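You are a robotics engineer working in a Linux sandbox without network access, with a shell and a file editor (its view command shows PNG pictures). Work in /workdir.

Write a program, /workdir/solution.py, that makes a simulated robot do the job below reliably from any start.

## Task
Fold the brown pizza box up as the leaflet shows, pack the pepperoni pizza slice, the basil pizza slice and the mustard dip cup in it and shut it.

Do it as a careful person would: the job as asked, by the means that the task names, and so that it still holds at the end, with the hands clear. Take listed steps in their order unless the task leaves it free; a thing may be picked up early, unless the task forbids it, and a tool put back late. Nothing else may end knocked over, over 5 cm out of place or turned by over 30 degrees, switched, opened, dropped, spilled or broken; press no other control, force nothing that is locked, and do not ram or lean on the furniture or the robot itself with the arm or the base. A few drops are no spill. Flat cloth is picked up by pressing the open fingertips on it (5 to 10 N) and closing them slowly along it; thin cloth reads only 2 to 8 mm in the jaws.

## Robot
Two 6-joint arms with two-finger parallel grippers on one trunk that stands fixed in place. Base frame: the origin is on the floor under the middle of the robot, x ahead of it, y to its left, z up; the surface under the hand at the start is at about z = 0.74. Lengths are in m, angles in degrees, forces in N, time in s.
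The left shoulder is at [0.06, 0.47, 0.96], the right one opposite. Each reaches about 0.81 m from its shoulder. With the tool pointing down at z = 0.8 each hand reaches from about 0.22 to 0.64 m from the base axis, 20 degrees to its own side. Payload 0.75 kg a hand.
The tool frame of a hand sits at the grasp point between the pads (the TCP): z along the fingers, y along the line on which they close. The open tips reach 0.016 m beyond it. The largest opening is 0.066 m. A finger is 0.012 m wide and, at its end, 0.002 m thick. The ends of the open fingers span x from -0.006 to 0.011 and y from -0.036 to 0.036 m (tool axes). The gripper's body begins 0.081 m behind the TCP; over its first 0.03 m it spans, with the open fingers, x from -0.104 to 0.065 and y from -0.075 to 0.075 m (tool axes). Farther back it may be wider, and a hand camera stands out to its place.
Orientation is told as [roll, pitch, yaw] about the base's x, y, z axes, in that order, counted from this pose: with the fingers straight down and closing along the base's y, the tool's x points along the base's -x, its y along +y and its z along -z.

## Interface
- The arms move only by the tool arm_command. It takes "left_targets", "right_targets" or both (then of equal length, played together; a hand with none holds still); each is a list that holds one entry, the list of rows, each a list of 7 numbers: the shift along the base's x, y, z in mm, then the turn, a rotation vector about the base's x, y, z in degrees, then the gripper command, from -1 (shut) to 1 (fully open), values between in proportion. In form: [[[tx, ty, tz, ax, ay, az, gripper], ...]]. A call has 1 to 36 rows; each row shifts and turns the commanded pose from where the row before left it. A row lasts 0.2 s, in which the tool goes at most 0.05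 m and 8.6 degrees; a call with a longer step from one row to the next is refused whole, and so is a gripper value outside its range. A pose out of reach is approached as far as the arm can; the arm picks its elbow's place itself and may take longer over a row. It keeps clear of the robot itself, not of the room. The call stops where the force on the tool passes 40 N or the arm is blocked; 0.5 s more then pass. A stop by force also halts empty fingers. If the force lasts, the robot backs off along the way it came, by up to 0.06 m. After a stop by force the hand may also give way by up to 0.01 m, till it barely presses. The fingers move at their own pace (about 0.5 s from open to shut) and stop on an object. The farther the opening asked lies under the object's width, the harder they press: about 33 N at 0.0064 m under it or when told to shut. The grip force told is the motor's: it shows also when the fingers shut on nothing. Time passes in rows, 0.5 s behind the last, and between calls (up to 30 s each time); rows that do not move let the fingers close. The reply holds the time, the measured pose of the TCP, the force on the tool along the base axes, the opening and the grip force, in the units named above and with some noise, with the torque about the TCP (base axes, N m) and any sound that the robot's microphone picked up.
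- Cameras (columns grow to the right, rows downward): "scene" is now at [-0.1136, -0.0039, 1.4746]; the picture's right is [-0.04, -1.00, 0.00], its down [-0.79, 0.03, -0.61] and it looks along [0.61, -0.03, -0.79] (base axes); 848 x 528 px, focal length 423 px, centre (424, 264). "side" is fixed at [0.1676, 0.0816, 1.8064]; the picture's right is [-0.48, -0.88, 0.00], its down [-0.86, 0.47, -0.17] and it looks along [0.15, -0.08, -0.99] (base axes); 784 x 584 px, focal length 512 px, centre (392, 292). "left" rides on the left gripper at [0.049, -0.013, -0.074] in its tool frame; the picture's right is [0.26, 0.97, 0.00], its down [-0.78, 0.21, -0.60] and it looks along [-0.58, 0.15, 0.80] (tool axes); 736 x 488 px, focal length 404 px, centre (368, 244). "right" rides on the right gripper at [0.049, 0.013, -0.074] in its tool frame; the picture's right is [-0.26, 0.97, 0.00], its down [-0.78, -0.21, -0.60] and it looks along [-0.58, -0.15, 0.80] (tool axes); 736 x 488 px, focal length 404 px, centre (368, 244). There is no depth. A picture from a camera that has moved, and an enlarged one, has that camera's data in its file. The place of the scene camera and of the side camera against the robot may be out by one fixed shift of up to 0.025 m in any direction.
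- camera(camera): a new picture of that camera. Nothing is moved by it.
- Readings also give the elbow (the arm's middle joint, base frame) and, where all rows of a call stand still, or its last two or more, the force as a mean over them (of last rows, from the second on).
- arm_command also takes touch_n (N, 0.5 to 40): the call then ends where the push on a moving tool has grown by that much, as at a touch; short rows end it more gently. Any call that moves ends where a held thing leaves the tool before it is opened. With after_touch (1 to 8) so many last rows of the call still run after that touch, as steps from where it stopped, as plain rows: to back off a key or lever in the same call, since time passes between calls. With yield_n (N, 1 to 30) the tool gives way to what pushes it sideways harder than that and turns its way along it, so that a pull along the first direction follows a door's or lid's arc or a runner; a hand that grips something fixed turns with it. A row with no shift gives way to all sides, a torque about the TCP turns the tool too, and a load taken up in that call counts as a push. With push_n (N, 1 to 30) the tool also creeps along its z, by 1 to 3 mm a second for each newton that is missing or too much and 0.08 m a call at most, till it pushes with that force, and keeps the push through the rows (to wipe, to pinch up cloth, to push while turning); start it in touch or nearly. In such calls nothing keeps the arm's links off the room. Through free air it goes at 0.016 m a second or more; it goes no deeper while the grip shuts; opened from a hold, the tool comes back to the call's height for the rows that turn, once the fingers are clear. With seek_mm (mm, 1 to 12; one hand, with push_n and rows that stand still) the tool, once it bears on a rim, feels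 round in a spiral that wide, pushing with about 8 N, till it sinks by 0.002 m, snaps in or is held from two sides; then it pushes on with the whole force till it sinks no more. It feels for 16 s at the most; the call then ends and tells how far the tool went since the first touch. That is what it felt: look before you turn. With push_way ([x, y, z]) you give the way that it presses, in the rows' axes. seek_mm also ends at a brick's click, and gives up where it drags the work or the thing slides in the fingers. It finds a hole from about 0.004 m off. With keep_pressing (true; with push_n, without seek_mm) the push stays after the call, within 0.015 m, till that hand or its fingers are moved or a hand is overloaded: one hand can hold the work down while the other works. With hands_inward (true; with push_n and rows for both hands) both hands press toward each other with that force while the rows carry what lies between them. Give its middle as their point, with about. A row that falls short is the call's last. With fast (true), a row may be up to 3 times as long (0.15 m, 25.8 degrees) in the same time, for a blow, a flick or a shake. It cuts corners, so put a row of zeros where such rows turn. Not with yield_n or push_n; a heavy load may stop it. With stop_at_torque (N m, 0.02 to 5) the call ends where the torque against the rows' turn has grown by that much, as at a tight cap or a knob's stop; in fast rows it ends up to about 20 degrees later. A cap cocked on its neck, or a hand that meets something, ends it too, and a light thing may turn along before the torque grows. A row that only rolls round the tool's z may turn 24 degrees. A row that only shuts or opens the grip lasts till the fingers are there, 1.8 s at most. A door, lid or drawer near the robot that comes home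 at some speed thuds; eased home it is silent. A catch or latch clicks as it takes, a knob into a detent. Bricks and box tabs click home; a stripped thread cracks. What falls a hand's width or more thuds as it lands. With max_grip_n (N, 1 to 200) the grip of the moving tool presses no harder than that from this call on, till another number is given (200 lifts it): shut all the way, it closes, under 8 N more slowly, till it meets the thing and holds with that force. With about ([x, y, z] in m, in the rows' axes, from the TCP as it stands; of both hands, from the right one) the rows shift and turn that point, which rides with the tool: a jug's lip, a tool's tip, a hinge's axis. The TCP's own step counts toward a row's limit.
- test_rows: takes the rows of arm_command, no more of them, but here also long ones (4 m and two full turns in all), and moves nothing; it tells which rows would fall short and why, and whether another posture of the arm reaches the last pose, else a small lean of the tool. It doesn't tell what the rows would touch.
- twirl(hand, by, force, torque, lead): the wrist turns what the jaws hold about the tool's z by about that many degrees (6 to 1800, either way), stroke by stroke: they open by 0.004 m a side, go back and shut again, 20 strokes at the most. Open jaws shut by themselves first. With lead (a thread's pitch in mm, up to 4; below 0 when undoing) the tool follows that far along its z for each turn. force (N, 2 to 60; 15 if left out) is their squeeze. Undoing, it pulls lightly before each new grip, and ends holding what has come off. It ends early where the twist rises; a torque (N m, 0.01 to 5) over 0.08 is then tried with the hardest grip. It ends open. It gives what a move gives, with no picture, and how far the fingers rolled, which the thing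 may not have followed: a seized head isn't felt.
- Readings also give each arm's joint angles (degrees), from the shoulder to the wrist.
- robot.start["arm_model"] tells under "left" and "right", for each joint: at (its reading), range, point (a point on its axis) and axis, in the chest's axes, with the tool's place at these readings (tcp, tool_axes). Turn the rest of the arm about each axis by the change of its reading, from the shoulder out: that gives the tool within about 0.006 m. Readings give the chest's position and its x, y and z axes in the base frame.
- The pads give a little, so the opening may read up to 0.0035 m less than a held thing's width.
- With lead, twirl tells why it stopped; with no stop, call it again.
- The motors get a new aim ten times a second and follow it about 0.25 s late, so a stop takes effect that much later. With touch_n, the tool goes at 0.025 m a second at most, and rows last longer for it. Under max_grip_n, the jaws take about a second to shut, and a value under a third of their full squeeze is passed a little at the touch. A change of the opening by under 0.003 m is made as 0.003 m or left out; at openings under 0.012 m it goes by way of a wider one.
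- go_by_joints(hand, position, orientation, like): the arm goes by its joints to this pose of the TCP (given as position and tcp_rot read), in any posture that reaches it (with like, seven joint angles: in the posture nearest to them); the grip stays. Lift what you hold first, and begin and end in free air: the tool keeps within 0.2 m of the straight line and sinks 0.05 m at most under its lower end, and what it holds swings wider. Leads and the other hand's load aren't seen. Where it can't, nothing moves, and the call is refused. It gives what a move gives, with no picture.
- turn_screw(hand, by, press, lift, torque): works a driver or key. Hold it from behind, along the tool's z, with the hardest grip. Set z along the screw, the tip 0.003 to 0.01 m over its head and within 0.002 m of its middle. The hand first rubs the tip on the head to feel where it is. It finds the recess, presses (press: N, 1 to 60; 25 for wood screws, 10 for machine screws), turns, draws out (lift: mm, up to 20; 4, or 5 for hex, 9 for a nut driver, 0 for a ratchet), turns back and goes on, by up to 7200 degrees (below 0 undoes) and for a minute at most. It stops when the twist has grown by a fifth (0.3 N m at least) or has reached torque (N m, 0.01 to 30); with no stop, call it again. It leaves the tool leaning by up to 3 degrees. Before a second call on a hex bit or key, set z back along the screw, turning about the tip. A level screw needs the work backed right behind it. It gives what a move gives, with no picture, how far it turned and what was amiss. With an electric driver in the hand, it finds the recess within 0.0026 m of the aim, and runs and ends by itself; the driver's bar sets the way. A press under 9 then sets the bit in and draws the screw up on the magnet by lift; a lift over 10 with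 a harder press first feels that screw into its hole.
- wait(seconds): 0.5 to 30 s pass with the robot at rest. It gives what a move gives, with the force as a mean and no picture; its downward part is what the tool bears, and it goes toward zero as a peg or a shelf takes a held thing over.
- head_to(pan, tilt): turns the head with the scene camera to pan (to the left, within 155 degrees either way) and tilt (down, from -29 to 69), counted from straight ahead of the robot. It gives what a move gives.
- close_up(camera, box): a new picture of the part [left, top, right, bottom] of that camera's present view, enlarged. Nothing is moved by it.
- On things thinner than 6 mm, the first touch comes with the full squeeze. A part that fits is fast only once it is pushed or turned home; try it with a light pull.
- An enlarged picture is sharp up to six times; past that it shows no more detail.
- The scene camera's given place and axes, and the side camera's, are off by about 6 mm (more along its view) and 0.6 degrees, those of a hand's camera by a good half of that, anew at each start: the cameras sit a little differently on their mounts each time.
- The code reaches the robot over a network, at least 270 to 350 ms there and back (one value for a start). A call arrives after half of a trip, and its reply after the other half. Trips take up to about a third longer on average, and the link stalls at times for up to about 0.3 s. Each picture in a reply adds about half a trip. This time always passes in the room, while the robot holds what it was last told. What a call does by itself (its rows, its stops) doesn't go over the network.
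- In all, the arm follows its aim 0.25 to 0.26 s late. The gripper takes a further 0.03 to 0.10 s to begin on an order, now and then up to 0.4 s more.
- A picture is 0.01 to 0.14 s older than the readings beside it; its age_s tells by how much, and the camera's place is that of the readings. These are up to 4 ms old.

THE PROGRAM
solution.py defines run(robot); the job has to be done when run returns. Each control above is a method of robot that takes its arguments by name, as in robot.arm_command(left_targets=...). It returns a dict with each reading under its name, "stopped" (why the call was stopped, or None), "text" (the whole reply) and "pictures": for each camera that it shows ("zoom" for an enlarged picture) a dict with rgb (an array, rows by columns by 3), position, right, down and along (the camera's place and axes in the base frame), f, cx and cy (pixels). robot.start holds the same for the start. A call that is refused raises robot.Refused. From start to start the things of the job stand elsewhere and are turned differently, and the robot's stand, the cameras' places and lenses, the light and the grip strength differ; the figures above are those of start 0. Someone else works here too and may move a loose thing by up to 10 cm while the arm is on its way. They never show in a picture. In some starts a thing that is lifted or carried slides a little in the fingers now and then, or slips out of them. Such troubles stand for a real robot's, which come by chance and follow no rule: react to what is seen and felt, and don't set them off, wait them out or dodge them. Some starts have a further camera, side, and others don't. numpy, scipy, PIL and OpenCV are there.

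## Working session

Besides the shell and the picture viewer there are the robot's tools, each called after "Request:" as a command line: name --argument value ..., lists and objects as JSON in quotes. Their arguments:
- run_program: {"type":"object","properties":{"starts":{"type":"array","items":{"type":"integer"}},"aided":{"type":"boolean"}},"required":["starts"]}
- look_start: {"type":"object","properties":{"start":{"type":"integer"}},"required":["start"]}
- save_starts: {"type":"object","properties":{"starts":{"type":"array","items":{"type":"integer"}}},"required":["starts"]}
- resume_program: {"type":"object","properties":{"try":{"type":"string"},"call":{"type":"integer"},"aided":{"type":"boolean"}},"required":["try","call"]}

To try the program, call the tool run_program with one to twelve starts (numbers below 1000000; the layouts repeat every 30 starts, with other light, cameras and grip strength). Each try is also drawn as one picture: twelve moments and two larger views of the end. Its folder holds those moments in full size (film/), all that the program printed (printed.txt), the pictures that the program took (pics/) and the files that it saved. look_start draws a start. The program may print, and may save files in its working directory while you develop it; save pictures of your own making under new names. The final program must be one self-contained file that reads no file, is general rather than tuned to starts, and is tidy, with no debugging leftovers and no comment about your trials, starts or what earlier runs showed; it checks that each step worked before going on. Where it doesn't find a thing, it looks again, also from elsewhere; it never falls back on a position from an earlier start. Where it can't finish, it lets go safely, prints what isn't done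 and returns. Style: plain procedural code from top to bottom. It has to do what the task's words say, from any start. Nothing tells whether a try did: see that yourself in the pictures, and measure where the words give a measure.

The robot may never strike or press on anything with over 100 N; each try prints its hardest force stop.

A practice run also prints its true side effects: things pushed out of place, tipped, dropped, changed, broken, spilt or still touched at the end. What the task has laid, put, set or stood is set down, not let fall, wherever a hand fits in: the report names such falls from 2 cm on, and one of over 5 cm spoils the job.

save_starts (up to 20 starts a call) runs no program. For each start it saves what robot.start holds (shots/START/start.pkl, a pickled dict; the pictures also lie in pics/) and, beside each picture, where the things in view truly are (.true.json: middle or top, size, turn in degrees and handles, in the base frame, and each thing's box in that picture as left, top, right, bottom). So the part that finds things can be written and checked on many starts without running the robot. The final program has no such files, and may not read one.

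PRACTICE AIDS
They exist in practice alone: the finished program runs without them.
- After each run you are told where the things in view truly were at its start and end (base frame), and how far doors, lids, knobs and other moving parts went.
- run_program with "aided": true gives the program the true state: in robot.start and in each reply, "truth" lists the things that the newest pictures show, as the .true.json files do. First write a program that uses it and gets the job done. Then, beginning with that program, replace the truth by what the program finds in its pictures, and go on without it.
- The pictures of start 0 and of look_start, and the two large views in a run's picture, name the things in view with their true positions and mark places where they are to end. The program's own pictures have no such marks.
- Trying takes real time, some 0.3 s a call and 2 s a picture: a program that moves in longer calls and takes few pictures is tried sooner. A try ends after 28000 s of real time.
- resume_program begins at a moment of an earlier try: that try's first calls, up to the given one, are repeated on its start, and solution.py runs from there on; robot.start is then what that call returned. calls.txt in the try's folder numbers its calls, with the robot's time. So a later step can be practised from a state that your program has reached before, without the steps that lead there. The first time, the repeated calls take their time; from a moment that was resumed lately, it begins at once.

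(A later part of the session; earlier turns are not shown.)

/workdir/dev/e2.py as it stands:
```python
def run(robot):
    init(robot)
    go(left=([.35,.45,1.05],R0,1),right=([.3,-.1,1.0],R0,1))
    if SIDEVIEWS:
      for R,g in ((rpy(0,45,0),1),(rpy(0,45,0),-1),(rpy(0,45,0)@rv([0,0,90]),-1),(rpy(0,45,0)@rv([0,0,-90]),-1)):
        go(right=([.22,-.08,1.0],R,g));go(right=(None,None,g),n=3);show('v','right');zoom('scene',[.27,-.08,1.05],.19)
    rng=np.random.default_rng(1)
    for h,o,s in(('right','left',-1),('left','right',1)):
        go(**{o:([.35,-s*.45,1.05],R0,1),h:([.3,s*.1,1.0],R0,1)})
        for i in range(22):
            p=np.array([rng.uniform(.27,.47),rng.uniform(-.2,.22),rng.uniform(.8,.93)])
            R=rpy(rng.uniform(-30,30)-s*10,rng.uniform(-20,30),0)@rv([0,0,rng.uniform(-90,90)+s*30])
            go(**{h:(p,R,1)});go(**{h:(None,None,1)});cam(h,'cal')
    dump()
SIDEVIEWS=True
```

```bash
cd /workdir && cat src/e_box.py src/f_fold.py
```

```text
# ---------------------------------------------------------------- keeping track of the box, holding and moving it

SIDES = {'near': -1, 'far': 1}
HOME = (370, 15)
CARD_GRIP = 15
FULL_GRIP = 200


def station(side):
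    """Where the box has to lie for work on its near or its far side; y counts towards the front hand."""
    return (max(395, S['table edge'] + 160), 40) if side == 'near' else (max(345, S['table edge'] + 70), 100)


def work_area():
    """The corners of the part of the table that the card and the fingers use while folding."""
    return np.array([(x + dx, (y + dy) * S['mirror'], TABLE_Z) for x, y in (station('near'), station('far'), HOME)
                     for dx, dy in ((-150, 215), (150, 215), (-150, -340), (150, -340), (-70, -410), (70, -410))])


def card_mask(view, folds):
    return silhouette([project(view, to_world(points)) for points in card_points(folds)], view['warmth'].shape) > 0


def scan_fold(view, name):
    """Set a fold to the angle whose silhouette covers most card and least table, or else keep it."""
    evidence = (view['warmth'] > WARM).astype(int) - (view['warmth'] < COLD)
    scores = {a: evidence[card_mask(view, dict(S['folds'], **{name: a}))].sum() - 3 * abs(a - S['folds'][name])
              for a in [S['folds'][name], *range(-40 * ('ear' in name), 110, 5)]}
    S['folds'][name] = max(scores, key=scores.get)


def fit_box(view, hinges):
    """Fit the box's place and the named folds to a view. Returns how many edge points agree, and the fit."""
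    x, _, count = fit_card(view, [10, 10, FIXED, FIXED, FIXED, 3] + [8] * len(hinges), hinges)
    S['origin'], S['yaw'] = S['origin'] + x[:3] * [1, 1, 0], S['yaw'] + x[5]
    S['folds'].update({name: S['folds'][name] + a for name, a in zip(hinges, x[6:])})
    return count, S['origin'], S['yaw'], dict(S['folds'])


def locate(*hinges):
    """Measure where the box lies and how far the named panels stand. Returns how far it has moved.

    Where the model doesn't fit, the panels in work are measured too and the table is searched.
    """
    origin, yaw, folds, ends = S['origin'], S['yaw'], dict(S['folds']), to_world(np.array([-100 * Y, 100 * Y]))
    more = (*[name for name in S['loose'] if name not in hinges], *hinges)
    for search, names in ((False, hinges), (False, more), (True, hinges), (True, more)):
        if search:
            _, S['origin'], S['yaw'] = search_card(scene_view(), yaw + np.arange(-45, 46, 3))
        view = card_view()
        expected = fit_box(view, names)
        for name in names:
            scan_fold(view, name)
        scanned = fit_box(view, names)
        count, S['origin'], S['yaw'], S['folds'] = scanned if scanned[0] > expected[0] - 10 else expected
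        if count > 50 and (view['warmth'][card_mask(view, S['folds'])] < COLD).mean() < 0.05:
            return max(map(length, to_world(np.array([-100 * Y, 100 * Y])) - ends))
        S.update(origin=origin, yaw=yaw, folds=dict(folds))
    raise RuntimeError('the box was not found')


def confirm_place(*hinges):
    """Check that the box still lies where it was last seen."""
    if locate(*hinges) > 10:
        raise RuntimeError('the box has moved')


def grounded(waypoint):
    """The waypoint raised so that the fingertip's lower corner lies at its height."""
    return shifted(waypoint, 6 * abs(waypoint['axes'][2, 0]) * Z)


def pressing(spot, bearing, lean, way=1):
    """Both open fingertips on the card, with the hand leaning towards a bearing from X."""
    back = swung(X, Y, bearing)
    return grounded(pose([*spot, 3], swung(-Z, -back, lean), way * np.sign(back[1]) * np.cross(back, Z), gap=OPEN))


def press(waypoints, force):
    """Come over the card, see that it hasn't moved, and press it down with each of these hands."""
    move({hand: [shifted(w, 110 * Z), shifted(w, 20 * Z)] for hand, w in waypoints.items()}, free=True)
    confirm_place()
    move({hand: [shifted(w, 12 * Z), shifted(w, 4 * Z, pace=4), shifted(w, -Z, pace=3),
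                 shifted(w, -Z, force=-force * Z, rows=2)] for hand, w in waypoints.items()})


def hold(role, spot, force, way=1):
    """Hold the box's floor down with one hand, so that the other can work."""
    press({S[role]: pressing(spot, 90 if role == 'front hand' else -90, 29, way)}, force)
    S['holder'] = S[role], force
    locate()


def work(hand, waypoints, rows=2, **options):
    """Move a hand by so many rows a waypoint while the holding hand braces against its push."""
    holder, force = S['holder']
    waypoints = [dict(dict(rows=rows), **waypoint) for waypoint in waypoints]
    braces = [dict(force=w.get('force', Z) * [-0.5, -0.5, 0] - force * Z, rows=w['rows']) for w in waypoints]
    move({hand: waypoints, holder: braces}, pace=99, **options)


def let_go():
    """Ease off, lift the hands clear and park them; a holding hand goes last."""
    holder, S['holder'] = S['holder'] and S['holder'][0], None
    for hands in ([hand for hand in HANDS if hand != holder], [holder] if holder else []):
        if hands:
            move({hand: [dict(shift=Z, rows=2, gap=max(S[hand]['gap'], 30)),
                         dict(shift=max(0, 130 - tip(hand)[2]) * Z, pace=25), dict(parked(hand), pace=45)]
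                  for hand in hands}, free=True)


def try_to(step, *arguments):
    """Do a step and pass on its verdict; where it goes wrong, say why and free the hands."""
    try:
        return step(*arguments)
    except (RuntimeError, S['robot'].Refused) as trouble:
        print(f'Starting this step again: {trouble}.')
        free_hands()


def free_hands():
    """Set down what is held and park both hands."""
    for _ in range(3):
        try:
            put_back()
            return let_go()
        except (RuntimeError, S['robot'].Refused) as trouble:
            print(f'While freeing the hands: {trouble}.')


def dragged(waypoint, shift, twist):
    """Where a waypoint on the card gets to when the card is turned and shifted."""
    step = turn(Z, twist)
    return dict(waypoint, p=step @ waypoint['p'] + shift, axes=step @ waypoint['axes'])


def drag(shift, twist):
    """Slide and turn the card a little, with a hand on its floor and one on its lid."""
    spots = {S['front hand']: [20] + [120, 170] * int(S['folds']['far front ear'] < 20),
             S['lid hand']: [-200, -250, -300]}
    waypoints = {}
    for hand, ys in spots.items():
        side = 1 if hand == S['front hand'] else -1
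        options = [pressing((0, y), side * bearing, lean)
                   for lean, bearing in ((12, 90), (25, 90), (25, 125), (36, 125)) for y in ys]
        costs = [max(0.75, strain(hand, [w, dragged(w, shift, twist), shifted(w, 110 * Z)]))
                 + (to_world(w['p'])[0] < S['table edge'] + 40) for w in options]
        if min(costs) < 1:
            waypoints[hand] = options[np.argmin(costs)]
    if not waypoints:
        raise RuntimeError('the box is out of reach')
    if len(waypoints) == 1 and (length(shift) > 30 or S['lid hand'] in waypoints):
        twist = 0
    corners = np.concatenate(card_points(S['folds']), 1)[0]
    swept = to_world(np.r_[corners, corners @ turn(Z, twist).T + shift])
    for name, item in list(S['items'].items()):
        if distance_between(item_outline(name, item['centre']), swept) < 15:
            clear_away(name, np.r_[swept, work_area()])
    press(waypoints, 9)
    paths = {}
    for hand, waypoint in waypoints.items():
        start = placed(waypoint, tip(hand) - Z)
        lead = dragged(start, shift, twist)['p'] - start['p']
        force = 4.5 * lead / max(5, length(lead)) - 9 * Z
        paths[hand] = [dict(dragged(start, t * shift, t * twist), force=force, rows=4) for t in (0.25, 0.5, 0.75, 1)]
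    move(paths)
    ends = {hand: placed(path[-1], tip(hand), rows=2) for hand, path in paths.items()}
    move({hand: [dict(end, force=-9 * Z), dict(end, force=0 * Z)] for hand, end in ends.items()})
    S['origin'], S['yaw'] = to_world(shift), S['yaw'] + twist * S['mirror']


def tow(shift, twist):
    """Slide and turn the box a little, holding it by its locked front wall."""
    hand = S['front hand']
    grip = min((pose([0, 95.5, 33], -Z, way * Y) for way in (1, -1)),
               key=lambda w: strain(hand, [w, dragged(w, shift, twist)]))
    move({hand: [shifted(grip, 110 * Z, gap=50), shifted(grip, 40 * Z)]}, free=True)
    confirm_place()
    move({hand: [dict(grip, pace=15), dict(gap=0), dict(rows=4)]}, max_grip_n=CARD_GRIP)
    move({hand: [dragged(grip, t * shift, t * twist) for t in (0.25, 0.5, 0.75, 1)] + [dict(gap=40, rows=3)]}, pace=12)
    S['origin'], S['yaw'] = to_world(shift), S['yaw'] + twist * S['mirror']


def bring(x, y):
    """Bring the box to a place where the hands reach what is to be done."""
    goal = np.array([x, y * S['mirror'], TABLE_Z])
    for attempt in range(7):
        locate()
        distance = length(goal - S['origin'])
        if distance < 10 + 2 * attempt and abs(S['yaw']) < 4 + attempt:
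            return
        slide = tow if S['locked'] else drag
        slide(to_box(goal) * 110 / max(110, distance), -np.clip(S['yaw'], -30, 30) * S['mirror'])
        let_go()
    raise RuntimeError('the box could not be moved into place')


# ---------------------------------------------------------------- folding

def astride(out, tilt, edge, lean, skew, way=1):
    """An open hand over a panel's edge, with the outer finger lower than the inner by a tilt.

    The hand leans along the edge and is skewed, so that only a corner of that finger meets the card.
    """
    outward = swung(out, edge, skew)
    across, along = swung(outward, -Z, tilt), swung(-Z, -outward, tilt)
    sideways = np.cross(across, along)
    return pose(0 * Z, swung(along, -sideways * np.sign(sideways @ edge), lean), way * across, finger=way, gap=OPEN)


def engage(hand, edge, out, grip, push):
    """Set the outer fingertip on the table beside a panel's edge and push it against that edge."""
    down = grounded(placed(grip, edge + 6 * out))
    move({hand: [shifted(down, max(25, min(70, tip(hand)[2])) * Z), shifted(down, 8 * Z)]}, free=True)
    work(hand, [shifted(down, 4 * Z, rows=1), shifted(down, -Z), shifted(down, -Z, force=-5 * Z, rows=1)])
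    against = placed(grip, edge + out + min(down['p'][2], tip(hand)[2]) * Z)
    work(hand, [dict(against, force=-6 * out - 3 * Z), dict(against, force=-push * out - (3 + 3 * (out[0] > 0)) * Z)])


def prise(hand, name, hinge, out, width, grip, push, lift, top):
    """Raise a flat panel by friction on its cut edge, till it stays off the table and a finger fits under it."""
    def arc(a, push=0, lift=0):
        radial = swung(out, Z, a)
        return placed(grip, pivot + width * radial, force=min(a / 13, 1) * lift * swung(Z, -out, a) - push * radial)

    angles = [0, 0.3, 0.7, 1.5, 2.5, *range(4, top + 1, 2)] if width > 200 else [0, 1, *range(3, top + 1, 3)]
    for _ in range(10):
        if S['folds'][name] > 4:
            return
        engage(hand, hinge + width * out, out, grip, push)
        pivot = tip(hand) - width * out
        work(hand, [arc(a, push, lift) for a in angles], 1)
        work(hand, [arc(top)] + [shifted(arc(top * (1 - t * width / 460)), 16 * t * out) for t in (0.3, 0.6, 1)])
        locate(name)
    if S['folds'][name] <= 4:
        raise RuntimeError(f'the {name} could not be lifted off the table')


def fold_side(side):
    """Fold a side wall well past upright and hold it there, so that it springs back to upright."""
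    hand, name, s = S['front hand'], side + ' side', SIDES[side]
    out, tilt, lean = s * X, 7.5 - s / 2, 9 + s
    S['loose'] = name, f'{side} front ear', f'{side} back ear'
    bring(*station(side))
    hold('lid hand', (-22 * s, -15), 17.5)
    prise(hand, name, 94 * out + 5 * Y, out, 48, astride(out, tilt, Y, lean, 10, -s), 10.5 - s / 2, 4.5, 27)
    grip, hinge = astride(out, tilt + 3, Y, lean, 0, -s), 94 * out + 60 * Y + 1.5 * Z
    engage(hand, 142 * out + 60 * Y, out, grip, 6)

    def arc(a, strength=1):
        upright, overlap = np.interp(a, [70, 85], [0, 1]), np.interp(a, [50, 80, 130], [8, 10, 12])
        p = hinge + (48 - overlap * upright) * swung(out, Z, a) - 1.5 * swung(Z, -out, a)
        force = strength * np.interp(a, [12, 25, 60], [7, 8, 5.5]) * swung(-out, Z, min(15, 90 - a))
        return placed(grip, p + overlap * (1 - upright) * grip['axes'][:, 2], force=force)

    work(hand, [arc(a) for a in (*range(14, 47, 4), *range(50, 76, 5), *np.linspace(80, 135, 8))], 1)
    strength = 1.4
    for _ in range(7):
        work(hand, [arc(153, strength)], 1)
        pause(2)
        reached = tip(hand) - hinge
        strength += np.clip(0.06 * (148.5 - angle(reached[2], reached @ out)), -0.2, 0.2)
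    work(hand, [arc(135)] + [arc(130 - 65 * t, 1 - t) for t in np.linspace(0, 1, 6)], 1)
    let_go()
    S['folds'].update(zip(S['loose'], (87, -25, -25)))
    locate(*S['loose'])
    S['folds'][name] = min(S['folds'][name], 89)
    return S['folds'][name] > 78


def pinch_and_bend(hand, name, approach, bend, seconds, retreat, force):
    """Pinch a small panel, bend it along the waypoints, hold it and ease it back; note if it stayed pinched."""
    move({hand: [*approach, dict(bend[0], gap=approach[-1]['gap'], pace=15)]}, free=True)
    move({hand: dict(bend[0], gap=0, rows=3)}, max_grip_n=force)
    move({hand: bend[1:]}, spin=8.4)
    if seconds:
        pause(seconds)
    if read_gap(hand) > 1:
        S['bent'].add(name)
    move({hand: retreat}, free=True, spin=8.4)
    let_go()


def stands(name, expected, *parents):
    """Whether a panel was bent and is seen to stay so. One that escaped the pinch is sought part of the way up."""
    S['folds'][name] = expected if name in S['bent'] else min(expected, max(0, S['folds'][name]) + 40)
    locate(*parents, name)
    return name in S['bent'] and S['folds'][name] > 0.72 * expected


def fold_ear(side, end):
    """Turn an ear of a side wall in across the box."""
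    name, s, e = f'{side} {end} ear', SIDES[side], 1 if end == 'front' else -1
    S['loose'] = ()
    if end == 'front':
        bring(*(station(side) if side == 'far' else (372, 70)))
        hold('lid hand', (0, -25), 12)
    else:
        bring(*HOME)
        hold('front hand', (0, 25), 12, -1)
    up, inward = swung(s * X, Z, S['folds'][side + ' side']), swung(Z, -s * X, S['folds'][side + ' side'])
    hand, hinge = S['front hand' if end == 'front' else 'lid hand'], np.array([94 * s, 95.5 * e, 1.5])

    def grip(a):
        return pose(hinge + 32 * up + 44 * swung(e * Y, inward, a), -up, swung(-e * inward, Y, a))

    bend = [grip(a) for a in np.linspace(max(-4, S['folds'][name]), 163, 22)]
    back = [grip(a) for a in np.linspace(163, 91.5, 10)]
    splayed = 44 * (swung(e * Y, inward, np.clip(S['folds'][name], -45, 0)) - e * Y)
    approach = [shifted(bend[0], height * Z + splayed, gap=50, pace=pace) for height, pace in ((45, 35), (0, 15))]
    retreat = [dict(back[-1], gap=30, rows=2), dict(shift=50 * Z)]
    pinch_and_bend(hand, name, approach, bend, 0, back + retreat, CARD_GRIP)
    return stands(name, 86)


def crease_front(hand):
    """Lift the flat front wall and bring it upright once, to break its crease in."""
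    prise(hand, 'front wall', 99 * Y, Y, 100.7, astride(Y, 8, X, 3, 6), 8, 2, 30)
    grip, hinge = astride(Y, 10, X, 3, 0), 99 * Y + 1.5 * Z
    engage(hand, 197 * Y, Y, grip, 3)

    def arc(a, strength=1):
        upright = np.interp(a, [65, 85], [0, 1])
        p = hinge + (100.7 - 15 * upright) * swung(Y, Z, a) - 1.5 * swung(Z, -Y, a)
        force = strength * np.interp(a, [25, 60], [4, 2.2]) * swung(-Y, Z, min(15, 90 - a))
        return placed(grip, p + 12 * (1 - upright) * grip['axes'][:, 2], force=force,
                      gap=np.interp(a, [50, 90], [OPEN, 30]))

    work(hand, [arc(a) for a in (*range(9, 46, 4), *range(50, 91, 5))], 1)
    S['folds']['front wall'] = 41
    work(hand, [arc(70, 0.5), arc(55, 0.2), arc(40, 0), shifted(arc(40, 0), 12 * Y)])
    move({hand: dict(shift=10 * Y + 45 * Z)}, free=True)


def between(inner, outer, force=(0, 0)):
    """The two fingertips at these places (Y, Z), on either side of the front wall."""
    span = np.array([0, *outer]) - [0, *inner]
    return pose([0, *inner], np.cross(span, X), span, finger=-1, gap=length(span) - 2, force=np.array([0, *force]))


def roll_front(hand):
    """Raise the front wall from behind, and roll its upper half in while the other finger backs the wall.

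    Where the top is bent already, it is the backing finger that has to raise the wall.
    """
    def behind(y, z, force=(0, 0)):
        return between((y, z), (y + 49, z - 34), force)

    move({hand: [behind(195, 105), behind(192, 58)]}, free=True, max_grip_n=FULL_GRIP)
    if 'wall top' not in S['bent']:
        work(hand, [behind(99 + 88 * cos(a), 2 + 88 * sin(a), (-1.5, 0.5)) for a in range(45, 91, 5)], 1)
        S['bent'].add('wall top')
        start = [between((82, 83), (130, 50), (-1, -1)), between((70, 70), (112, 38), (-1, -2))]
    else:
        start = [between((y - 42, z), (y, 22), (-1.5, 0)) for y, z in ((170, 66), (145, 68), (125, 70), (107, 70))]
    work(hand, [*start, between((66, 57), (106, 33), (-1, -3.5)), between((66, 44), (102, 28), (-1, -5)),
                between((66, 32), (101, 24), (-1, -5))], 4)


def lock_front(hand):
    """Pinch the wall's halves together, rock them till the two tabs click into the floor and press its top down."""
    def pinching(lean, height, gap=0):
        return pose([0, 95.5, height], leaning(0, lean), Y, gap=gap, force=-2 * Z)

    for _ in range(4):
        for push in (2, 4, 6, 8, 10):
            work(hand, [between((72, 12), (101, 12), (-1, -push))], 4)
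            height = tip(hand)[2]
            if height < 13:
                break
        work(hand, [pinching(lean, height) for lean in (0, 0, 0, 8, 16, 8, 0, -8, 0)], 3)
        work(hand, [pinching(0, height, 30)], 3)
        if S['clicks'] >= 2:
            break
    seat = pose([0, 96, 51], -Z, X, gap=OPEN)
    move({hand: [dict(shift=70 * Z), shifted(seat, 30 * Z), shifted(seat, 8 * Z)]}, free=True)
    move({hand: [shifted(seat, 2 * Z, rows=2), dict(seat, force=-15 * Z, rows=3), dict(rows=3, force=-15 * Z)]})
    move({hand: dict(seat, rows=2)})


def fold_front():
    """Raise the front wall, roll its inner half over the ears and press the tabs home."""
    hand = S['front hand']
    S['loose'] = 'front wall', 'wall top', 'inner wall'
    if S['folds']['front wall'] > 20:
        locate(*S['loose'])
    bring(*HOME)
    hold('lid hand', (0, -30), 14)
    if S['folds']['front wall'] < 20:
        crease_front(hand)
    if S['folds']['front wall'] < 80:
        S['clicks'] = 0
        roll_front(hand)
    else:
        move({hand: [between((60, height), (106, height)) for height in (130, 70, 35)]}, free=True)
    S['folds'].update(dict.fromkeys(S['loose'], 90))
    lock_front(hand)
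    let_go()
    locate('front wall')
    S['locked'] = S['folds']['front wall'] > 80 and S['clicks'] >= 2
    return S['locked']


def rising(a):
    """The direction from a hinge of the lid towards the flap, when that part is raised by a."""
    return swung(-Y, Z, a)


def on_lid(wall, lid, distance):
    """The point at a distance from the lid's hinge, with the back wall and the lid folded so far."""
    return -99 * Y + 1.5 * Z + 48 * rising(wall) + distance * rising(wall + lid)


def lid_angles():
    return S['folds']['back wall'], S['folds']['lid']


def fold_back():
    """Raise the back wall with the lid and hold it upright, to break in both creases."""
    hand, width = S['lid hand'], 275.5
    S['loose'] = 'back wall', 'lid'
    bring(*HOME)
    hold('front hand', (0, 25), 10, -1)
    if S['folds']['back wall'] < 10:
        prise(hand, 'lid', -99 * Y, -Y, width, astride(-Y, 8, X, 3, 6, -1), 5, 1, 34)
        grip = astride(-Y, 20, X, 3, 0, -1)

        def arc(a):
            upright = np.interp(a, [45, 75], [0, 1])
            p = -99 * Y + 1.5 * Z + (width - 18 * upright) * rising(a) - 1.5 * rising(a + 90)
            force = rising(a + 90) + 2 * (1 - upright) * Y
            return placed(grip, p + 14 * (1 - upright) * grip['axes'][:, 2], force=force)

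        move({hand: [dict(shift=-25 * Y), placed(grip, -(111 + width) * Y + 2 * Z)]}, free=True)
        work(hand, [arc(a) for a in (*range(4, 46, 3), *range(48, 97, 3))], 1)
        pause(10)
        work(hand, [arc(a) for a in range(92, 55, -4)] + [shifted(arc(52), -25 * Y, force=0 * Z, rows=3)], 1)
        move({hand: dict(shift=50 * Z)}, free=True)
        S['folds'].update({'back wall': 31, 'lid': 12})
        locate('back wall', 'lid')
    if S['folds']['back wall'] < 10:
        return False

    def behind(wall, lid, clear=0):
        """A fingertip on the outside of the flap."""
        p = on_lid(wall, lid, 188) + 22 * rising(wall + lid + 4) - (clear + 2) * rising(wall + lid + 90)
        return pose(p, leaning(0, -25), Y, finger=1, gap=30)

    wall, lid = lid_angles()
    way = [behind(wall + (90 - wall) * t, lid + (24 - lid) * t) for t in np.linspace(0.1, 1, 10)]
    way += [behind(90, a) for a in (30, 35, 40)]
    start = behind(wall, lid, 30)
    move({hand: [shifted(start, 40 * Z - 20 * Y), start, behind(wall, lid, 5)]}, free=True)
    move({hand: way})
    pause(10)
    move({hand: way[:0:-1] + [shifted(way[0], 70 * Z - 10 * Y)]}, free=True)
    let_go()
    S['folds'].update({'back wall': 41, 'lid': 17})
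    locate('back wall', 'lid')
    return sum(lid_angles()) > 45


def hold_for_lid():
    """Hold the box down for work on its lid. Returns how the back wall and the lid stand."""
    bring(*HOME)
    hold('front hand', (0, 25), 17)
    locate('back wall', 'lid')
    return lid_angles()


def fold_wing(side):
    """Fold one of the lid's wings in."""
    wall, lid = hold_for_lid()
    name, out, up, inward = side + ' wing', SIDES[side] * X, rising(wall + lid), rising(wall + lid + 90)
    hinge = on_lid(wall, lid, 159) + 89.5 * out

    def grip(a):
        radial = swung(out, inward, a)
        return pose(hinge + 28 * radial, swung(-up, -radial, np.interp(a, [50, 130], [0, 35])), swung(inward, -out, a))

    bend = [grip(a) for a in np.linspace(max(0, S['folds'][name]), 150, 21)]
    back = [grip(a) for a in np.linspace(150, 90, 9)]
    approach = [shifted(bend[0], distance * up, gap=46) for distance in (110, 30)]
    retreat = [dict(back[-1], gap=24, rows=2), shifted(back[-1], 100 * up + 15 * inward)]
    pinch_and_bend(S['lid hand'], name, approach, bend, 10, back + retreat, FULL_GRIP)
    return stands(name, 88, 'back wall', 'lid')


def fold_flap():
    """Fold the lid's front flap in."""
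    def sweep(*stages):
        steps = [np.linspace(a, b, int(np.abs(np.subtract(b, a)).sum() / 9) + 2)[1:]
                 for a, b in zip(stages, stages[1:])]
        return [grip(*stage) for stage in np.concatenate(steps)]

    def grip(wall, lid, flap, skew):
        out = rising(wall + lid + flap)
        return pose(on_lid(wall, lid, 188) + 17 * out, swung(-out, X, skew), rising(wall + lid + flap + 90))

    wall, lid = hold_for_lid()
    start, top = (wall, lid, S['folds']['flap'], 5), (24, 6, 130, 25)
    bend, back = [grip(*start)] + sweep(start, (wall, lid, 60, 20), top), sweep(top, (44, 18, 70, 25))
    retreat = [dict(back[-1], gap=50, rows=2), shifted(back[-1], 50 * rising(132)),
               shifted(bend[0], 110 * rising(wall + lid) + 40 * Z, gap=OPEN)]
    approach = [shifted(bend[0], 70 * rising(sum(start[:3])), gap=60)]
    pinch_and_bend(S['lid hand'], 'flap', approach, bend, 8, back + retreat, FULL_GRIP)
    S['folds'].update({'back wall': 32, 'lid': 16})
    return stands('flap', 74, 'back wall', 'lid')
```

View /workdir/runs/088_start163/film.png

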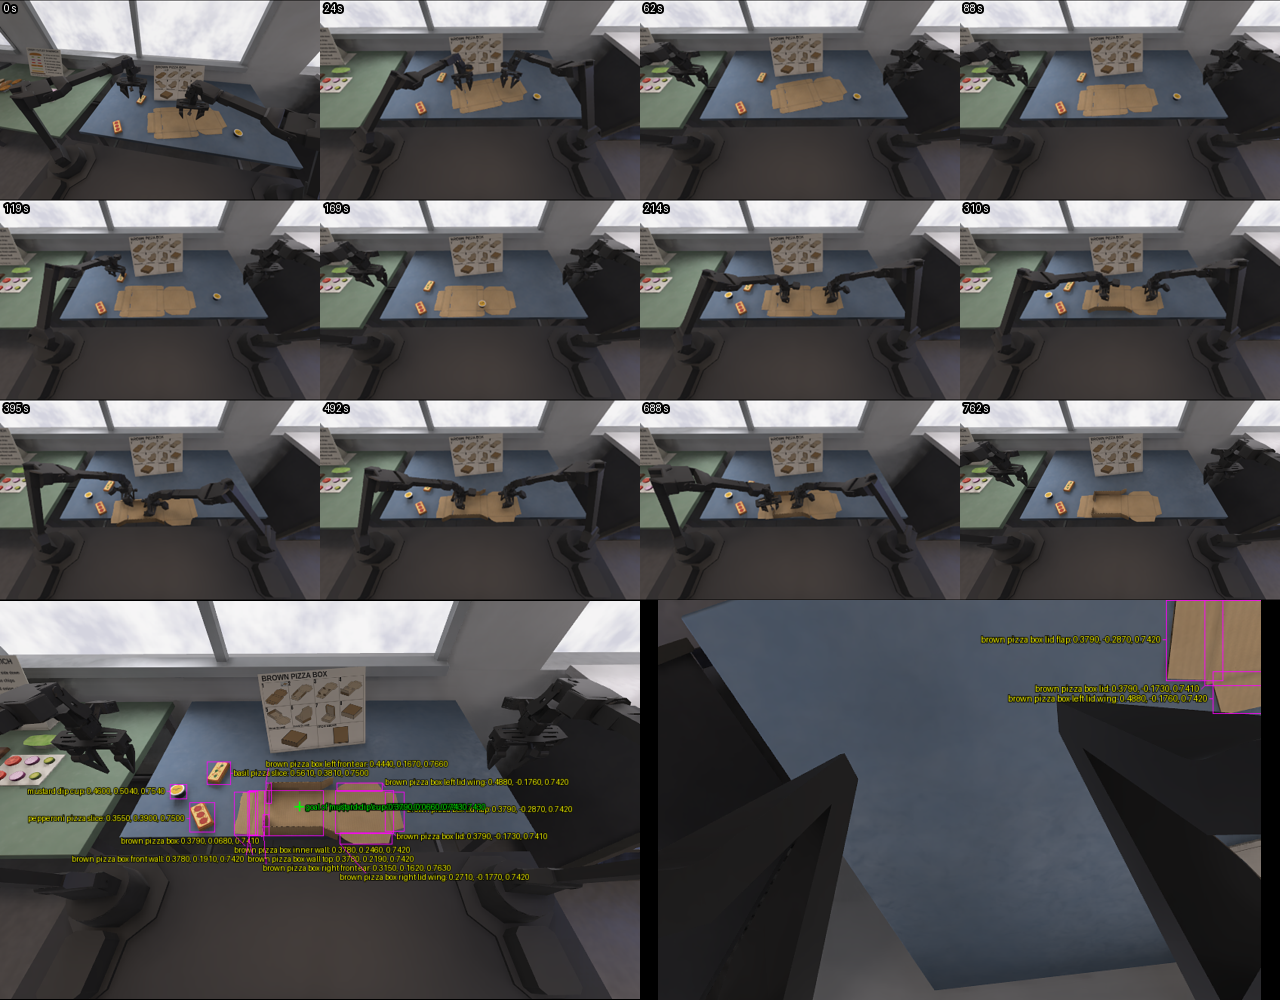

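```bash
cd /workdir && cat mk mkr; cat src/x_dev.py; cat src/h_run.py; ls runs/088_start163/film; cat /tmp/e.py
```

```text
#!/bin/bash
cd /workdir; cat src/[a-w]_*.py src/x_dev.py "$@" > solution.py
#!/usr/bin/env python3
# mkr RUN START STEP [LAST] [extra.py]: build a solution that resumes at a step
import sys,glob,pickle,zlib,base64,subprocess
run,start,step=map(int,sys.argv[1:4]);last=int(sys.argv[4]) if len(sys.argv)>4 else 99
d=glob.glob(f'/workdir/runs/{run:03d}_start{start}*')[0];ck=pickle.load(open(d+'/log.pkl','rb'))['ck'][step]
open('/tmp/res.py','w').write(f"FIRST,LAST,BLOB={step},{last},{base64.b64encode(zlib.compress(pickle.dumps(ck)))!r}\n")
subprocess.run(['/workdir/mk','/tmp/res.py',*sys.argv[5:]]);print('try',d.split('/')[-1],'call',ck[0])
# ======== development hooks
import pickle, copy, time, traceback, base64, zlib, builtins
np.set_printoptions(suppress=True, precision=1, linewidth=220)
D = dict(log=[], T={}, fresh=[], n0=0, out=open('out.txt', 'w'), ck={})
def say(*a): D['out'].write(' '.join(map(str, a)) + '\n'); D['out'].flush()
def print(*a): say('  >>', num(), D['log'][-1]['at'][:40], ' '.join(a).replace('Starting this step again: ', '').replace('the arm was stopped: stopped in ', '')[:90])
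def I(v): return '(' + ' '.join('%.0f' % x for x in v) + ')'
def short(n): return ''.join(w[0] for w in n.replace('brown pizza box', '').replace('lid left','L').replace('lid right','R').split()) or 'box'
def snap():
    s = {k: copy.deepcopy(v) for k, v in S.items() if k not in ('robot', 'reply', 'scene')}
    if 'scene' in S: s['scene'] = {k: (v if k not in ('rgb', 'warmth') else v.shape) for k, v in S['scene'].items()}
    return s
def record(name, k, r):
    D['fresh'] = []
    for t in r.get('truth', []): D['T'][short(t['name'])] = t; D['fresh'].append(short(t['name']))
    D['log'].append(dict(name=name, k={a: b for a, b in k.items() if 'targets' not in a}, r={a: b for a, b in r.items() if a not in ('pictures', 'text')},
                         at='<'.join('%s:%d' % (f.name, f.lineno) for f in traceback.extract_stack()[::-1] if f.name not in ('record', '<lambda>', 'send', 'move', 'work'))[:70],
                         tips={h: (S[h]['finger'], S[h]['q'].copy(), S[h]['force'].copy()) for h in HANDS if h in S and 'q' in S[h]},
                         pics={c: {a: b for a, b in p.items() if a != 'rgb'} for c, p in (r.get('pictures') or {}).items()}, S=snap() if r.get('pictures') else None))
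    for l in r.get('text', '').split('\n') if name in ('arm_command', 'wait') else ():
        if l and not l.startswith(('clock', 'left_', 'right_', 'left joints', 'right joints', 'chest', 'head pan', 'stops so far', 'stopped in')): say('   TXT', num(), D['log'][-1]['at'].split('<')[0], l[:64])
    return r
def num(): return '#%d' % (len(D['log']) - 1 + D['n0'])
class Proxy:
    def __init__(me, robot): me.robot = robot; me.start = record('start', {}, robot.start); me.Refused = getattr(robot, 'Refused', OSError)
    def __getattr__(me, name): return lambda **k: record(name, k, getattr(me.robot, name)(**k))
def dump(): pickle.dump({k: v for k, v in D.items() if k != 'out'}, open('log.pkl', 'wb'))
def angles(): return ' '.join('%s=%.0f' % (k, t['now']) for k, t in D['T'].items() if abs(t.get('now', 0)) > 2 and abs(t['now'] - D.setdefault('shown', {}).get(k, 0)) > 1.5 and not D['shown'].update({k: t['now']}))
def boxerr():
    b = D['T'].get('box')
    if not b or 'floor0' not in D: return ''
    return 'err%s %.1f' % (I((S['origin'] - np.array(b['centre']) * 1000 - D['floor0'][0])[:2]), (S['yaw'] - b['yaw'] - D['floor0'][1] + 90) % 180 - 90)
def restore(robot, blob):
    n, s, reply, extra = pickle.loads(zlib.decompress(base64.b64decode(blob))); D['n0'] = n; D.update(extra)
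    S.clear(); S.update(clicks=0, load=None, locked=False, bent=set(), loose=()); S.update(s); S.update(robot=robot, reply=reply); S['scene'].update({k: np.zeros(S['scene'][k]) for k in ('rgb', 'warmth')})
FIRST, LAST, BLOB = 0, 99, None
def run(robot):
    robot = Proxy(robot)
    try:
        restore(robot, BLOB) if BLOB else connect(robot)
        for number, (name, step, *arguments) in list(enumerate(STEPS))[FIRST:LAST + 2]:
            D['ck'][number] = (len(D['log']) - 1 + D['n0'], snap(), {k: v for k, v in S['reply'].items() if k not in ('pictures', 'truth', 'text')}, {k: copy.deepcopy(D[k]) for k in ('T', 'floor0', 'shown') if k in D})
            if number > LAST: break
            for k in range(TRIES):
                f0 = dict(S['folds']); ok = try_to(step, *arguments)
                if number == 0 and 'box' in D['T']: D['floor0'] = (S['origin'] - np.array(D['T']['box']['centre']) * 1000, S['yaw'] - D['T']['box']['yaw'])
                say(number, name.replace('fold the ', '')[:18], 'ok' if ok else 'FAIL', num(), '%.0fs' % S['reply']['clock'], I([*S['origin'][:2], S['yaw']]), boxerr(),
                    '| seen', *['%s=%.0f' % (short(n), a) for n, a in S['folds'].items() if abs(a - f0[n]) > 2], '| true', angles())
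                if ok: break
            else: break
    except Exception: say(traceback.format_exc()[-700:])
    say('END', num(), S['reply']['clock']); dump()
TRIES = 2
# ---------------------------------------------------------------- the job

def look_about():
    """Find the blank, the table's edges and the items."""
    calibrate()
    find_table()
    survey()
    return True


def make_room():
    """Lay the blank square before the robot, and the items on the front hand's side of it."""
    bring(station('near')[0], 100)
    for name in ITEMS:
        if find_item(name)['centre'][1] * S['mirror'] > 0:
            clear_away(name, work_area())
    for name in ITEMS:
        fetch(name, work_area())
    return True


STEPS = [
    ('find the blank and the items', look_about),
    ('make room for the folding', make_room),
    *[(f'fold the {side} side wall', fold_side, side) for side in ('near', 'far')],
    *[(f'fold the {side} {end} ear', fold_ear, side, end) for end in ('front', 'back') for side in ('far', 'near')],
    ('fold and lock the front wall', fold_front),
    ('raise the back wall', fold_back),
    *[(f'fold the {side} wing of the lid', fold_wing, side) for side in ('far', 'near')],
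    ('fold the flap of the lid', fold_flap),
    ('pack the slices and the cup', pack_items),
    ('shut the box', shut),
]


def run(robot):
    connect(robot)
    for number, (_, step, *arguments) in enumerate(STEPS):
        try:
            if not any(try_to(step, *arguments) for _ in range(5)):
                raise LookupError('a step failed every time')
        except (LookupError, ValueError) as trouble:
            free_hands()
            print(f'Giving up, as {trouble}. Not done:', '; '.join(name for name, *_ in STEPS[number:]))
            return
    print('The box is folded, packed and shut.')


00_0s.png
01_24s.png
02_62s.png
03_88s.png
04_119s.png
05_169s.png
06_214s.png
07_310s.png
08_395s.png
09_492s.png
10_688s.png
11_762s.png
TRIES=2
```

```bash
cd /workdir && cat src/c_setup.py
```

```text
# ---------------------------------------------------------------- finding the blank, calibrating on it

# Left hand's viewpoints (the right's are mirrored): x, y, height, lean towards x and y, roll.
VIEWPOINTS = [(350, 290, 210, -30, 45, 120), (350, 170, 130, 30, 45, 0), (380, 130, 130, 30, 15, -30),
              (290, 330, 210, -30, 30, -60), (320, 250, 130, -30, -15, -60), (410, 170, 170, -30, -15, -180),
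              (440, 210, 90, 30, 45, -150), (320, 330, 90, 30, 45, -90), (400, 170, 150, 0, 20, -45)]
# Doubt about an arm's joint zeros, its base's place, and its camera's place and tilt on the hand.
ARM_DOUBT = np.array([1, 1, 1, 2.5, 2.5, 2.5] + [2.5] * 6 + [0.3] * 3)
FIXED = 1e-3


def parked(hand):
    return base_pose([340, 500 * SIGN[hand], 990], -Z, Y, gap=OPEN)


def park(*hands):
    move({hand: parked(hand) for hand in hands}, free=True, pace=45)


def scene_view(points=None):
    """A picture from the head: all of it, or enlarged round these points of the base frame."""
    if points is None:
        view = picture('scene', S['robot'].camera(camera='scene'))
    else:
        pixels, size = project(S['scene'], points), np.array(S['scene']['warmth'].shape[::-1])
        box = np.r_[np.clip(pixels.min(0) - 12, 0, size - 30), np.clip(pixels.max(0) + 12, 30, size)]
        view = picture('scene', S['robot'].close_up(camera='scene', box=[int(b) for b in box]))
    if 'scene' in S:
        view.update(at=S['scene']['at'], axes=S['scene']['axes'])
    return view


def card_view():
    return scene_view(to_world(np.concatenate(card_points(S['folds']), 1)[0]))


def align_head():
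    """Correct the head camera's pose so that the flat blank shows where it is known to lie."""
    view = card_view()
    x, _, count = fit_card(view, [40] * 3 + [1, 1, 3], reaches=(60, 40, 25, 15, 8, 5, 4, 3))
    back = to_matrix(x[3:]).T
    S['scene'].update(at=S['origin'] + back @ (view['at'] - S['origin'] - x[:3]), axes=back @ view['axes'])
    return count > 130


def find_blank():
    """Find the flat blank, and which way round it lies, from the head."""
    for tilt in (55, 50, 62):
        S['reply'] = S['robot'].head_to(pan=0, tilt=tilt)
        S.pop('scene', None)
        S['scene'] = scene_view()
        results = []
        for S['mirror'] in (1, -1):
            results.append((*search_card(S['scene'], range(-60, 61, 2)), S['mirror']))
        _, S['origin'], S['yaw'], S['mirror'] = max(results, key=lambda result: result[0])
        if align_head():
            S['front hand'], S['lid hand'] = HANDS[::S['mirror']]
            return
    raise LookupError('the flat box was not found')


def true_camera(hand, q, at, axes, errors):
    """Where a hand's camera really is, given its read pose and the arm's errors."""
    tcp, tool = forward(hand, q)[:2]
    real_tcp, real_tool = forward(hand, q + errors[:6])[:2]
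    return (real_tcp + errors[6:9] + real_tool @ ((at - tcp) @ tool + errors[9:12]),
            real_tool @ to_matrix(errors[12:]) @ tool.T @ axes)


def hand_view(hand):
    """A picture from a hand, with its camera's true pose and, under read, the pose that the robot tells."""
    view = picture(hand, S['robot'].camera(camera=hand))
    read = hand, read_joints(hand), view['at'], view['axes']
    at, axes = true_camera(*read, S[hand]['errors'])
    return dict(view, at=at, axes=axes, read=read)


def sight_blank(hand):
    """The blank's pose in the frame of a hand's camera, and how well that is known."""
    view = hand_view(hand)
    x, information, count = fit_card(view, [25] * 3 + [5] * 3, reaches=(60, 40, 25, 15, 8, 5, 4, 3))
    spread = np.linalg.inv(information) + np.diag([0.4] * 3 + [0.08] * 3) ** 2
    return dict(read=view['read'], assumed=view['axes'], count=count, weight=np.linalg.inv(np.linalg.cholesky(spread)),
                origin=(S['origin'] + x[:3] - view['at']) @ view['axes'],
                turn=view['axes'].T @ to_matrix(x[3:]) @ turn(Z, S['yaw']))


def fit_arms(sightings):
    """Fit both arms' errors and the blank's pose to the sightings. Returns each one's misfit."""
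    def misses(x):
        errors, parts = dict(left=x[:15], right=x[15:30]), []
        for s in sightings:
            at, axes = true_camera(*s['read'], errors[s['read'][0]])
            shift = s['assumed'] @ ((np.r_[x[30:32], TABLE_Z] - at) @ axes - s['origin'])
            twist = s['assumed'] @ to_vector(axes.T @ turn(Z, x[32]) @ s['turn'].T)
            parts.append(s['weight'] @ np.r_[shift, twist])
        return np.r_[np.ravel(parts), x[:30] / np.tile(ARM_DOUBT, 2)]

    start = np.r_[S['left']['errors'], S['right']['errors'], S['origin'][:2], S['yaw']]
    fit = least_squares(misses, start, loss='soft_l1', f_scale=2.5, max_nfev=15, ftol=1e-4)
    S['origin'], S['yaw'] = np.r_[fit.x[30:32], TABLE_Z], fit.x[32]
    S['left']['errors'], S['right']['errors'] = fit.x[:15], fit.x[15:30]
    return np.linalg.norm(fit.fun[:-30].reshape(-1, 6), axis=1)


def calibrate():
    """Measure the arms' and the cameras' errors, with the flat blank as the target."""
    for _ in range(3):
        park(*HANDS)
        find_blank()
        seen_at = S['origin'], S['yaw']
        dx, dy = np.clip(to_world(-86 * Y)[:2] - [410, 0], [-30, -50], [30, 50])
        sightings = []
        for number, (x, y, height, lean_x, lean_y, roll) in enumerate(VIEWPOINTS):
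            move({hand: [base_pose([x + dx, s * y + dy, TABLE_Z + height], leaning(lean_x, s * lean_y),
                                   turn(Z, s * roll) @ Y), dict(rows=2)] for hand, s in SIGN.items()},
                 free=True, pace=45, spin=8.4)
            sightings += [sighting for sighting in map(sight_blank, HANDS) if sighting['count'] > 30]
            if number in (0, 1, 3):
                fit_arms(sightings)
        sound = (fit_arms(sightings) < 6).sum() >= 14
        park(*HANDS)
        measured_at, (S['origin'], S['yaw']) = (S['origin'], S['yaw']), seen_at
        x, _, count = fit_card(card_view(), [15, 15, FIXED, FIXED, FIXED, 4])
        S['origin'], S['yaw'] = measured_at
        if sound and count > 130 and length(x) < 1.5 and align_head():
            return
        for hand in HANDS:
            S[hand]['errors'] = np.zeros(15)
    raise LookupError('the cameras could not be calibrated on the flat box')


def find_table():
    """The x of the table's near edge, or of the nearest part that the head sees, and the y of its two ends."""
    table = table_map(scene_view()) < COLD
    S['table edge'] = MAP_X[np.argmax(table[:, np.abs(MAP_Y[0]) < 600].mean(1) > 0.4), 0]
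    across = table[(MAP_X[:, 0] > S['table edge']) & (MAP_X[:, 0] < 560)].mean(0) > 0.6
    S['table ends'] = MAP_Y[0, across][[0, -1]]
```

```bash
cd /workdir && printf 'TRIES=1\nLAST=5\n' > /tmp/e2.py && ./mk /tmp/e2.py && cat o dev/tr.py dev/ld.py
```

```text
#!/bin/bash
n=${1:-$(ls -d /workdir/runs/*/ | tail -1 | xargs basename | cut -c1-3)}
for d in /workdir/runs/${n}_${2:+start$2}*/; do echo "== $(basename $d)"; cat $d/out.txt; done
# tr.py RUN START i0 i1 [keys]: trace of calls with tips and true angles
import sys;sys.path.insert(0,'/workdir/dev')
from ld import *
run,n,a,b=map(int,sys.argv[1:5]);D=load(run,n);L=G['L'];n0=D['n0'];keys=sys.argv[5].split(',') if len(sys.argv)>5 else []
I=lambda v:'('+' '.join('%.0f'%x for x in v)+')'
for i in range(a-n0,min(b-n0+1,len(L))):
    l=L[i];j=min([k for k in G['F'] if k>i] or [max(G['F'])]) if i in G['F'] else max([k for k in G['F'] if k<i] or [min(G['F'])]);jj=min([k for k in G['F'] if k>j] or [j]) if i not in G['F'] else j
    S.clear();S.update(copy.deepcopy(L[jj]['S']));o=[]
    if 'left_position' in l['r']:
        S['reply']=l['r']
        for h in HANDS:
            f,q,F=l['tips'][h];S[h]['finger']=f;t=tip(h)
            if t[2]<235 or abs(t[1])<350:
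                p,A=true_pose(h,q);o.append(f"{h[0]}{I(t)} lag{I(t-to_box(p+A@tip_offset(f,read_gap(h))))} F{I(np.array(l['r'][h+'_ft_force'])@box_axes(S['yaw']))} g{read_gap(h):.0f}")
    T={''.join(w[0] for w in t['name'].replace('brown pizza box','').split()) or 'box':t for t in l['r'].get('truth',[])}
    print(i+n0,l['at'].split('<')[0 if l['name'] in('arm_command','wait') else 2][:20],os.path.basename(G['F'].get(i,''))[:3],*o,*['%s=%.0f'%(k,T[k]['now']) for k in keys if k in T])
# offline access to a run: load(run,start) -> log; state(i) restores S as it was at call i and returns the view
import sys,pickle,glob,os,copy,numpy as np
open('/tmp/sol.py','w').write(''.join(open(f).read() for f in sorted(glob.glob('/workdir/src/[a-w]_*.py'))));sys.path.insert(0,'/tmp')
import sol
from sol import *
np.set_printoptions(suppress=True,precision=2,linewidth=200)
G={}
def load(run,start):
    d=glob.glob(f'/workdir/runs/{int(run):03d}_start{start}')[0];D=pickle.load(open(d+'/log.pkl','rb'));L=D['log']
    fs=[f for f in sorted(glob.glob(d+'/pics/*.png'),key=lambda f:int(os.path.basename(f).split('_')[0])) if '/000_' not in f];idx=[i for i,l in enumerate(L) if l['pics'] and i]
    G.update(d=d,D=D,L=L,F=dict(zip(idx,fs[-len(idx):])));return D
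def reply(i):
    l=G['L'][i];c=next(iter(l['pics']));return dict(l['r'],pictures={c:dict(l['pics'][c],rgb=cv2.imread(G['F'][i])[...,::-1])})
def state(i):
    l=G['L'][i];S.clear();S.update(copy.deepcopy(l['S']));S['reply']=[m['r'] for m in G['L'][:i+1] if 'left_position' in m['r']][-1]
    if 'scene' in S: S['scene']['warmth']=np.zeros(S['scene']['warmth'])
    v=picture(l['k']['camera'],reply(i))
    if l['k']['camera']=='scene' and 'scene' in S: v.update(at=S['scene']['at'],axes=S['scene']['axes'])
    return v
def truth(i):
    T={}
    for l in G['L'][:i+1]:
        for t in l['r'].get('truth',[]): T[''.join(w[0] for w in t['name'].replace('brown pizza box','').split()) or 'box']=t
    return T
def overlay(v,fn=None):
    o=np.ascontiguousarray(v['rgb'][...,::-1]).astype('u1')
    for p in card_points(S['folds']): cv2.polylines(o,[np.round(project(v,to_world(p[1]))*8).astype('i4')],True,(0,255,0),1,16,3)
    if fn: cv2.imwrite(fn,o)
    return o
```

Request:
run_program --starts '[163]' --aided true

```text
start 163: the program ran to its end; ended at 517 s after 214 calls; force stops 0; side effects: none; picture: runs/089_start163/film.png
truly, at the start (base frame, m): brown pizza box middle [0.481, -0.008, 0.741], turned -167.0 degrees; pepperoni pizza slice middle [0.355, 0.39, 0.75], turned 34.0 degrees; brown pizza box inside top [0.482, -0.01, 0.743], turned -167.0 degrees; basil pizza slice middle [0.66, 0.299, 0.75], turned 169.0 degrees; mustard dip cup middle [0.438, -0.439, 0.754], turned -78.0 degrees; brown pizza box right side middle [0.366, -0.035, 0.741], turned to 0.0 degrees (shut 90.0, open 0.0); brown pizza box right back ear middle [0.394, -0.154, 0.741], turned to 0.0 degrees (shut 90.0, open 0.0); brown pizza box right front ear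 middle [0.338, 0.087, 0.741], turned to -0.0 degrees (shut 90.0, open 0.0); brown pizza box back wall middle [0.509, -0.128, 0.741], turned to -0.0 degrees (shut 90.0, open 0.0); brown pizza box inner wall middle [0.441, 0.165, 0.741], turned to 0.0 degrees (shut 90.0, open 0.0); brown pizza box right lid wing middle [0.432, -0.271, 0.741], turned to 0.0 degrees (shut 90.0, open 0.0); brown pizza box wall top middle [0.447, 0.139, 0.741], turned to -0.0 degrees (shut 90.0, open 0.0); brown pizza box front wall middle [0.453, 0.112, 0.741], turned to -0.0 degrees (shut 90.0, open 0.0); brown pizza box lid middle [0.536, -0.243, 0.741], turned to 0.0 degrees (shut 90.0, open 0.0); brown pizza box left side middle [0.596, 0.019, 0.741], turned to 0.0 degrees (shut 90.0, open 0.0); brown pizza box left front ear middle [0.568, 0.141, 0.741], turned to -0.0 degrees (shut 90.0, open 0.0)
truly, at the end (base frame, m): brown pizza box middle [0.371, 0.075, 0.742], turned -179.0 degrees; pepperoni pizza slice middle [0.355, 0.39, 0.75], turned 34.0 degrees; brown pizza box inside top [0.371, 0.073, 0.743], turned -179.0 degrees; basil pizza slice middle [0.566, 0.38, 0.75], turned 169.0 degrees; mustard dip cup middle [0.462, 0.504, 0.754], turned -79.0 degrees; brown pizza box lid flap middle [0.377, -0.28, 0.742], turned to 0.0 degrees (shut 90.0, open 0.0); brown pizza box inner wall middle [0.368, 0.253, 0.742], turned to -0.0 degrees (shut 90.0, open 0.0); brown pizza box wall top middle [0.369, 0.226, 0.742], turned to 0.1 degrees (shut 90.0, open 0.0); brown pizza box front wall middle [0.369, 0.198, 0.742], turned to 0.0 degrees (shut 90.0, open 0.0); brown pizza box right front ear middle [0.304, 0.172, 0.766], turned to 85.8 degrees (shut 90.0, open 0.0); brown pizza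 box left front ear middle [0.435, 0.174, 0.766], turned to 85.1 degrees (shut 90.0, open 0.0); brown pizza box lid middle [0.375, -0.166, 0.741], turned to -0.0 degrees (shut 90.0, open 0.0); brown pizza box right lid wing middle [0.267, -0.171, 0.742], turned to 0.0 degrees (shut 90.0, open 0.0); brown pizza box left lid wing middle [0.484, -0.168, 0.742], turned to 0.0 degrees (shut 90.0, open 0.0)
truly, parts that move: brown pizza box right side turns from 90 (shut) to 0 (open) degrees: 0 at the start, 0 to 151.1 on the way, 89.1 at the end; brown pizza box right back ear turns from 90 (shut) to 0 (open) degrees: 0 at the start, -46.4 to 0 on the way, -24.5 at the end; brown pizza box right front ear turns from 90 (shut) to 0 (open) degrees: -0 at the start, -46.4 to 162.4 on the way, 85.8 at the end; brown pizza box back wall turns from 90 (shut) to 0 (open) degrees: -0 at the start, -0 to -0 on the way, 0 at the end; brown pizza box inner wall turns from 90 (shut) to 0 (open) degrees: 0 at the start, 0 to 0 on the way, -0 at the end; brown pizza box right lid wing turns from 90 (shut) to 0 (open) degrees: 0 at the start, 0 to 0 on the way, 0 at the end; brown pizza box wall top turns from 90 (shut) to 0 (open) degrees: -0 at the start, -0 to 0.2 on the way, 0.1 at the end; brown pizza box front wall turns from 90 (shut) to 0 (open) degrees: -0 at the start, -0 to 0.1 on the way, 0 at the end
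```

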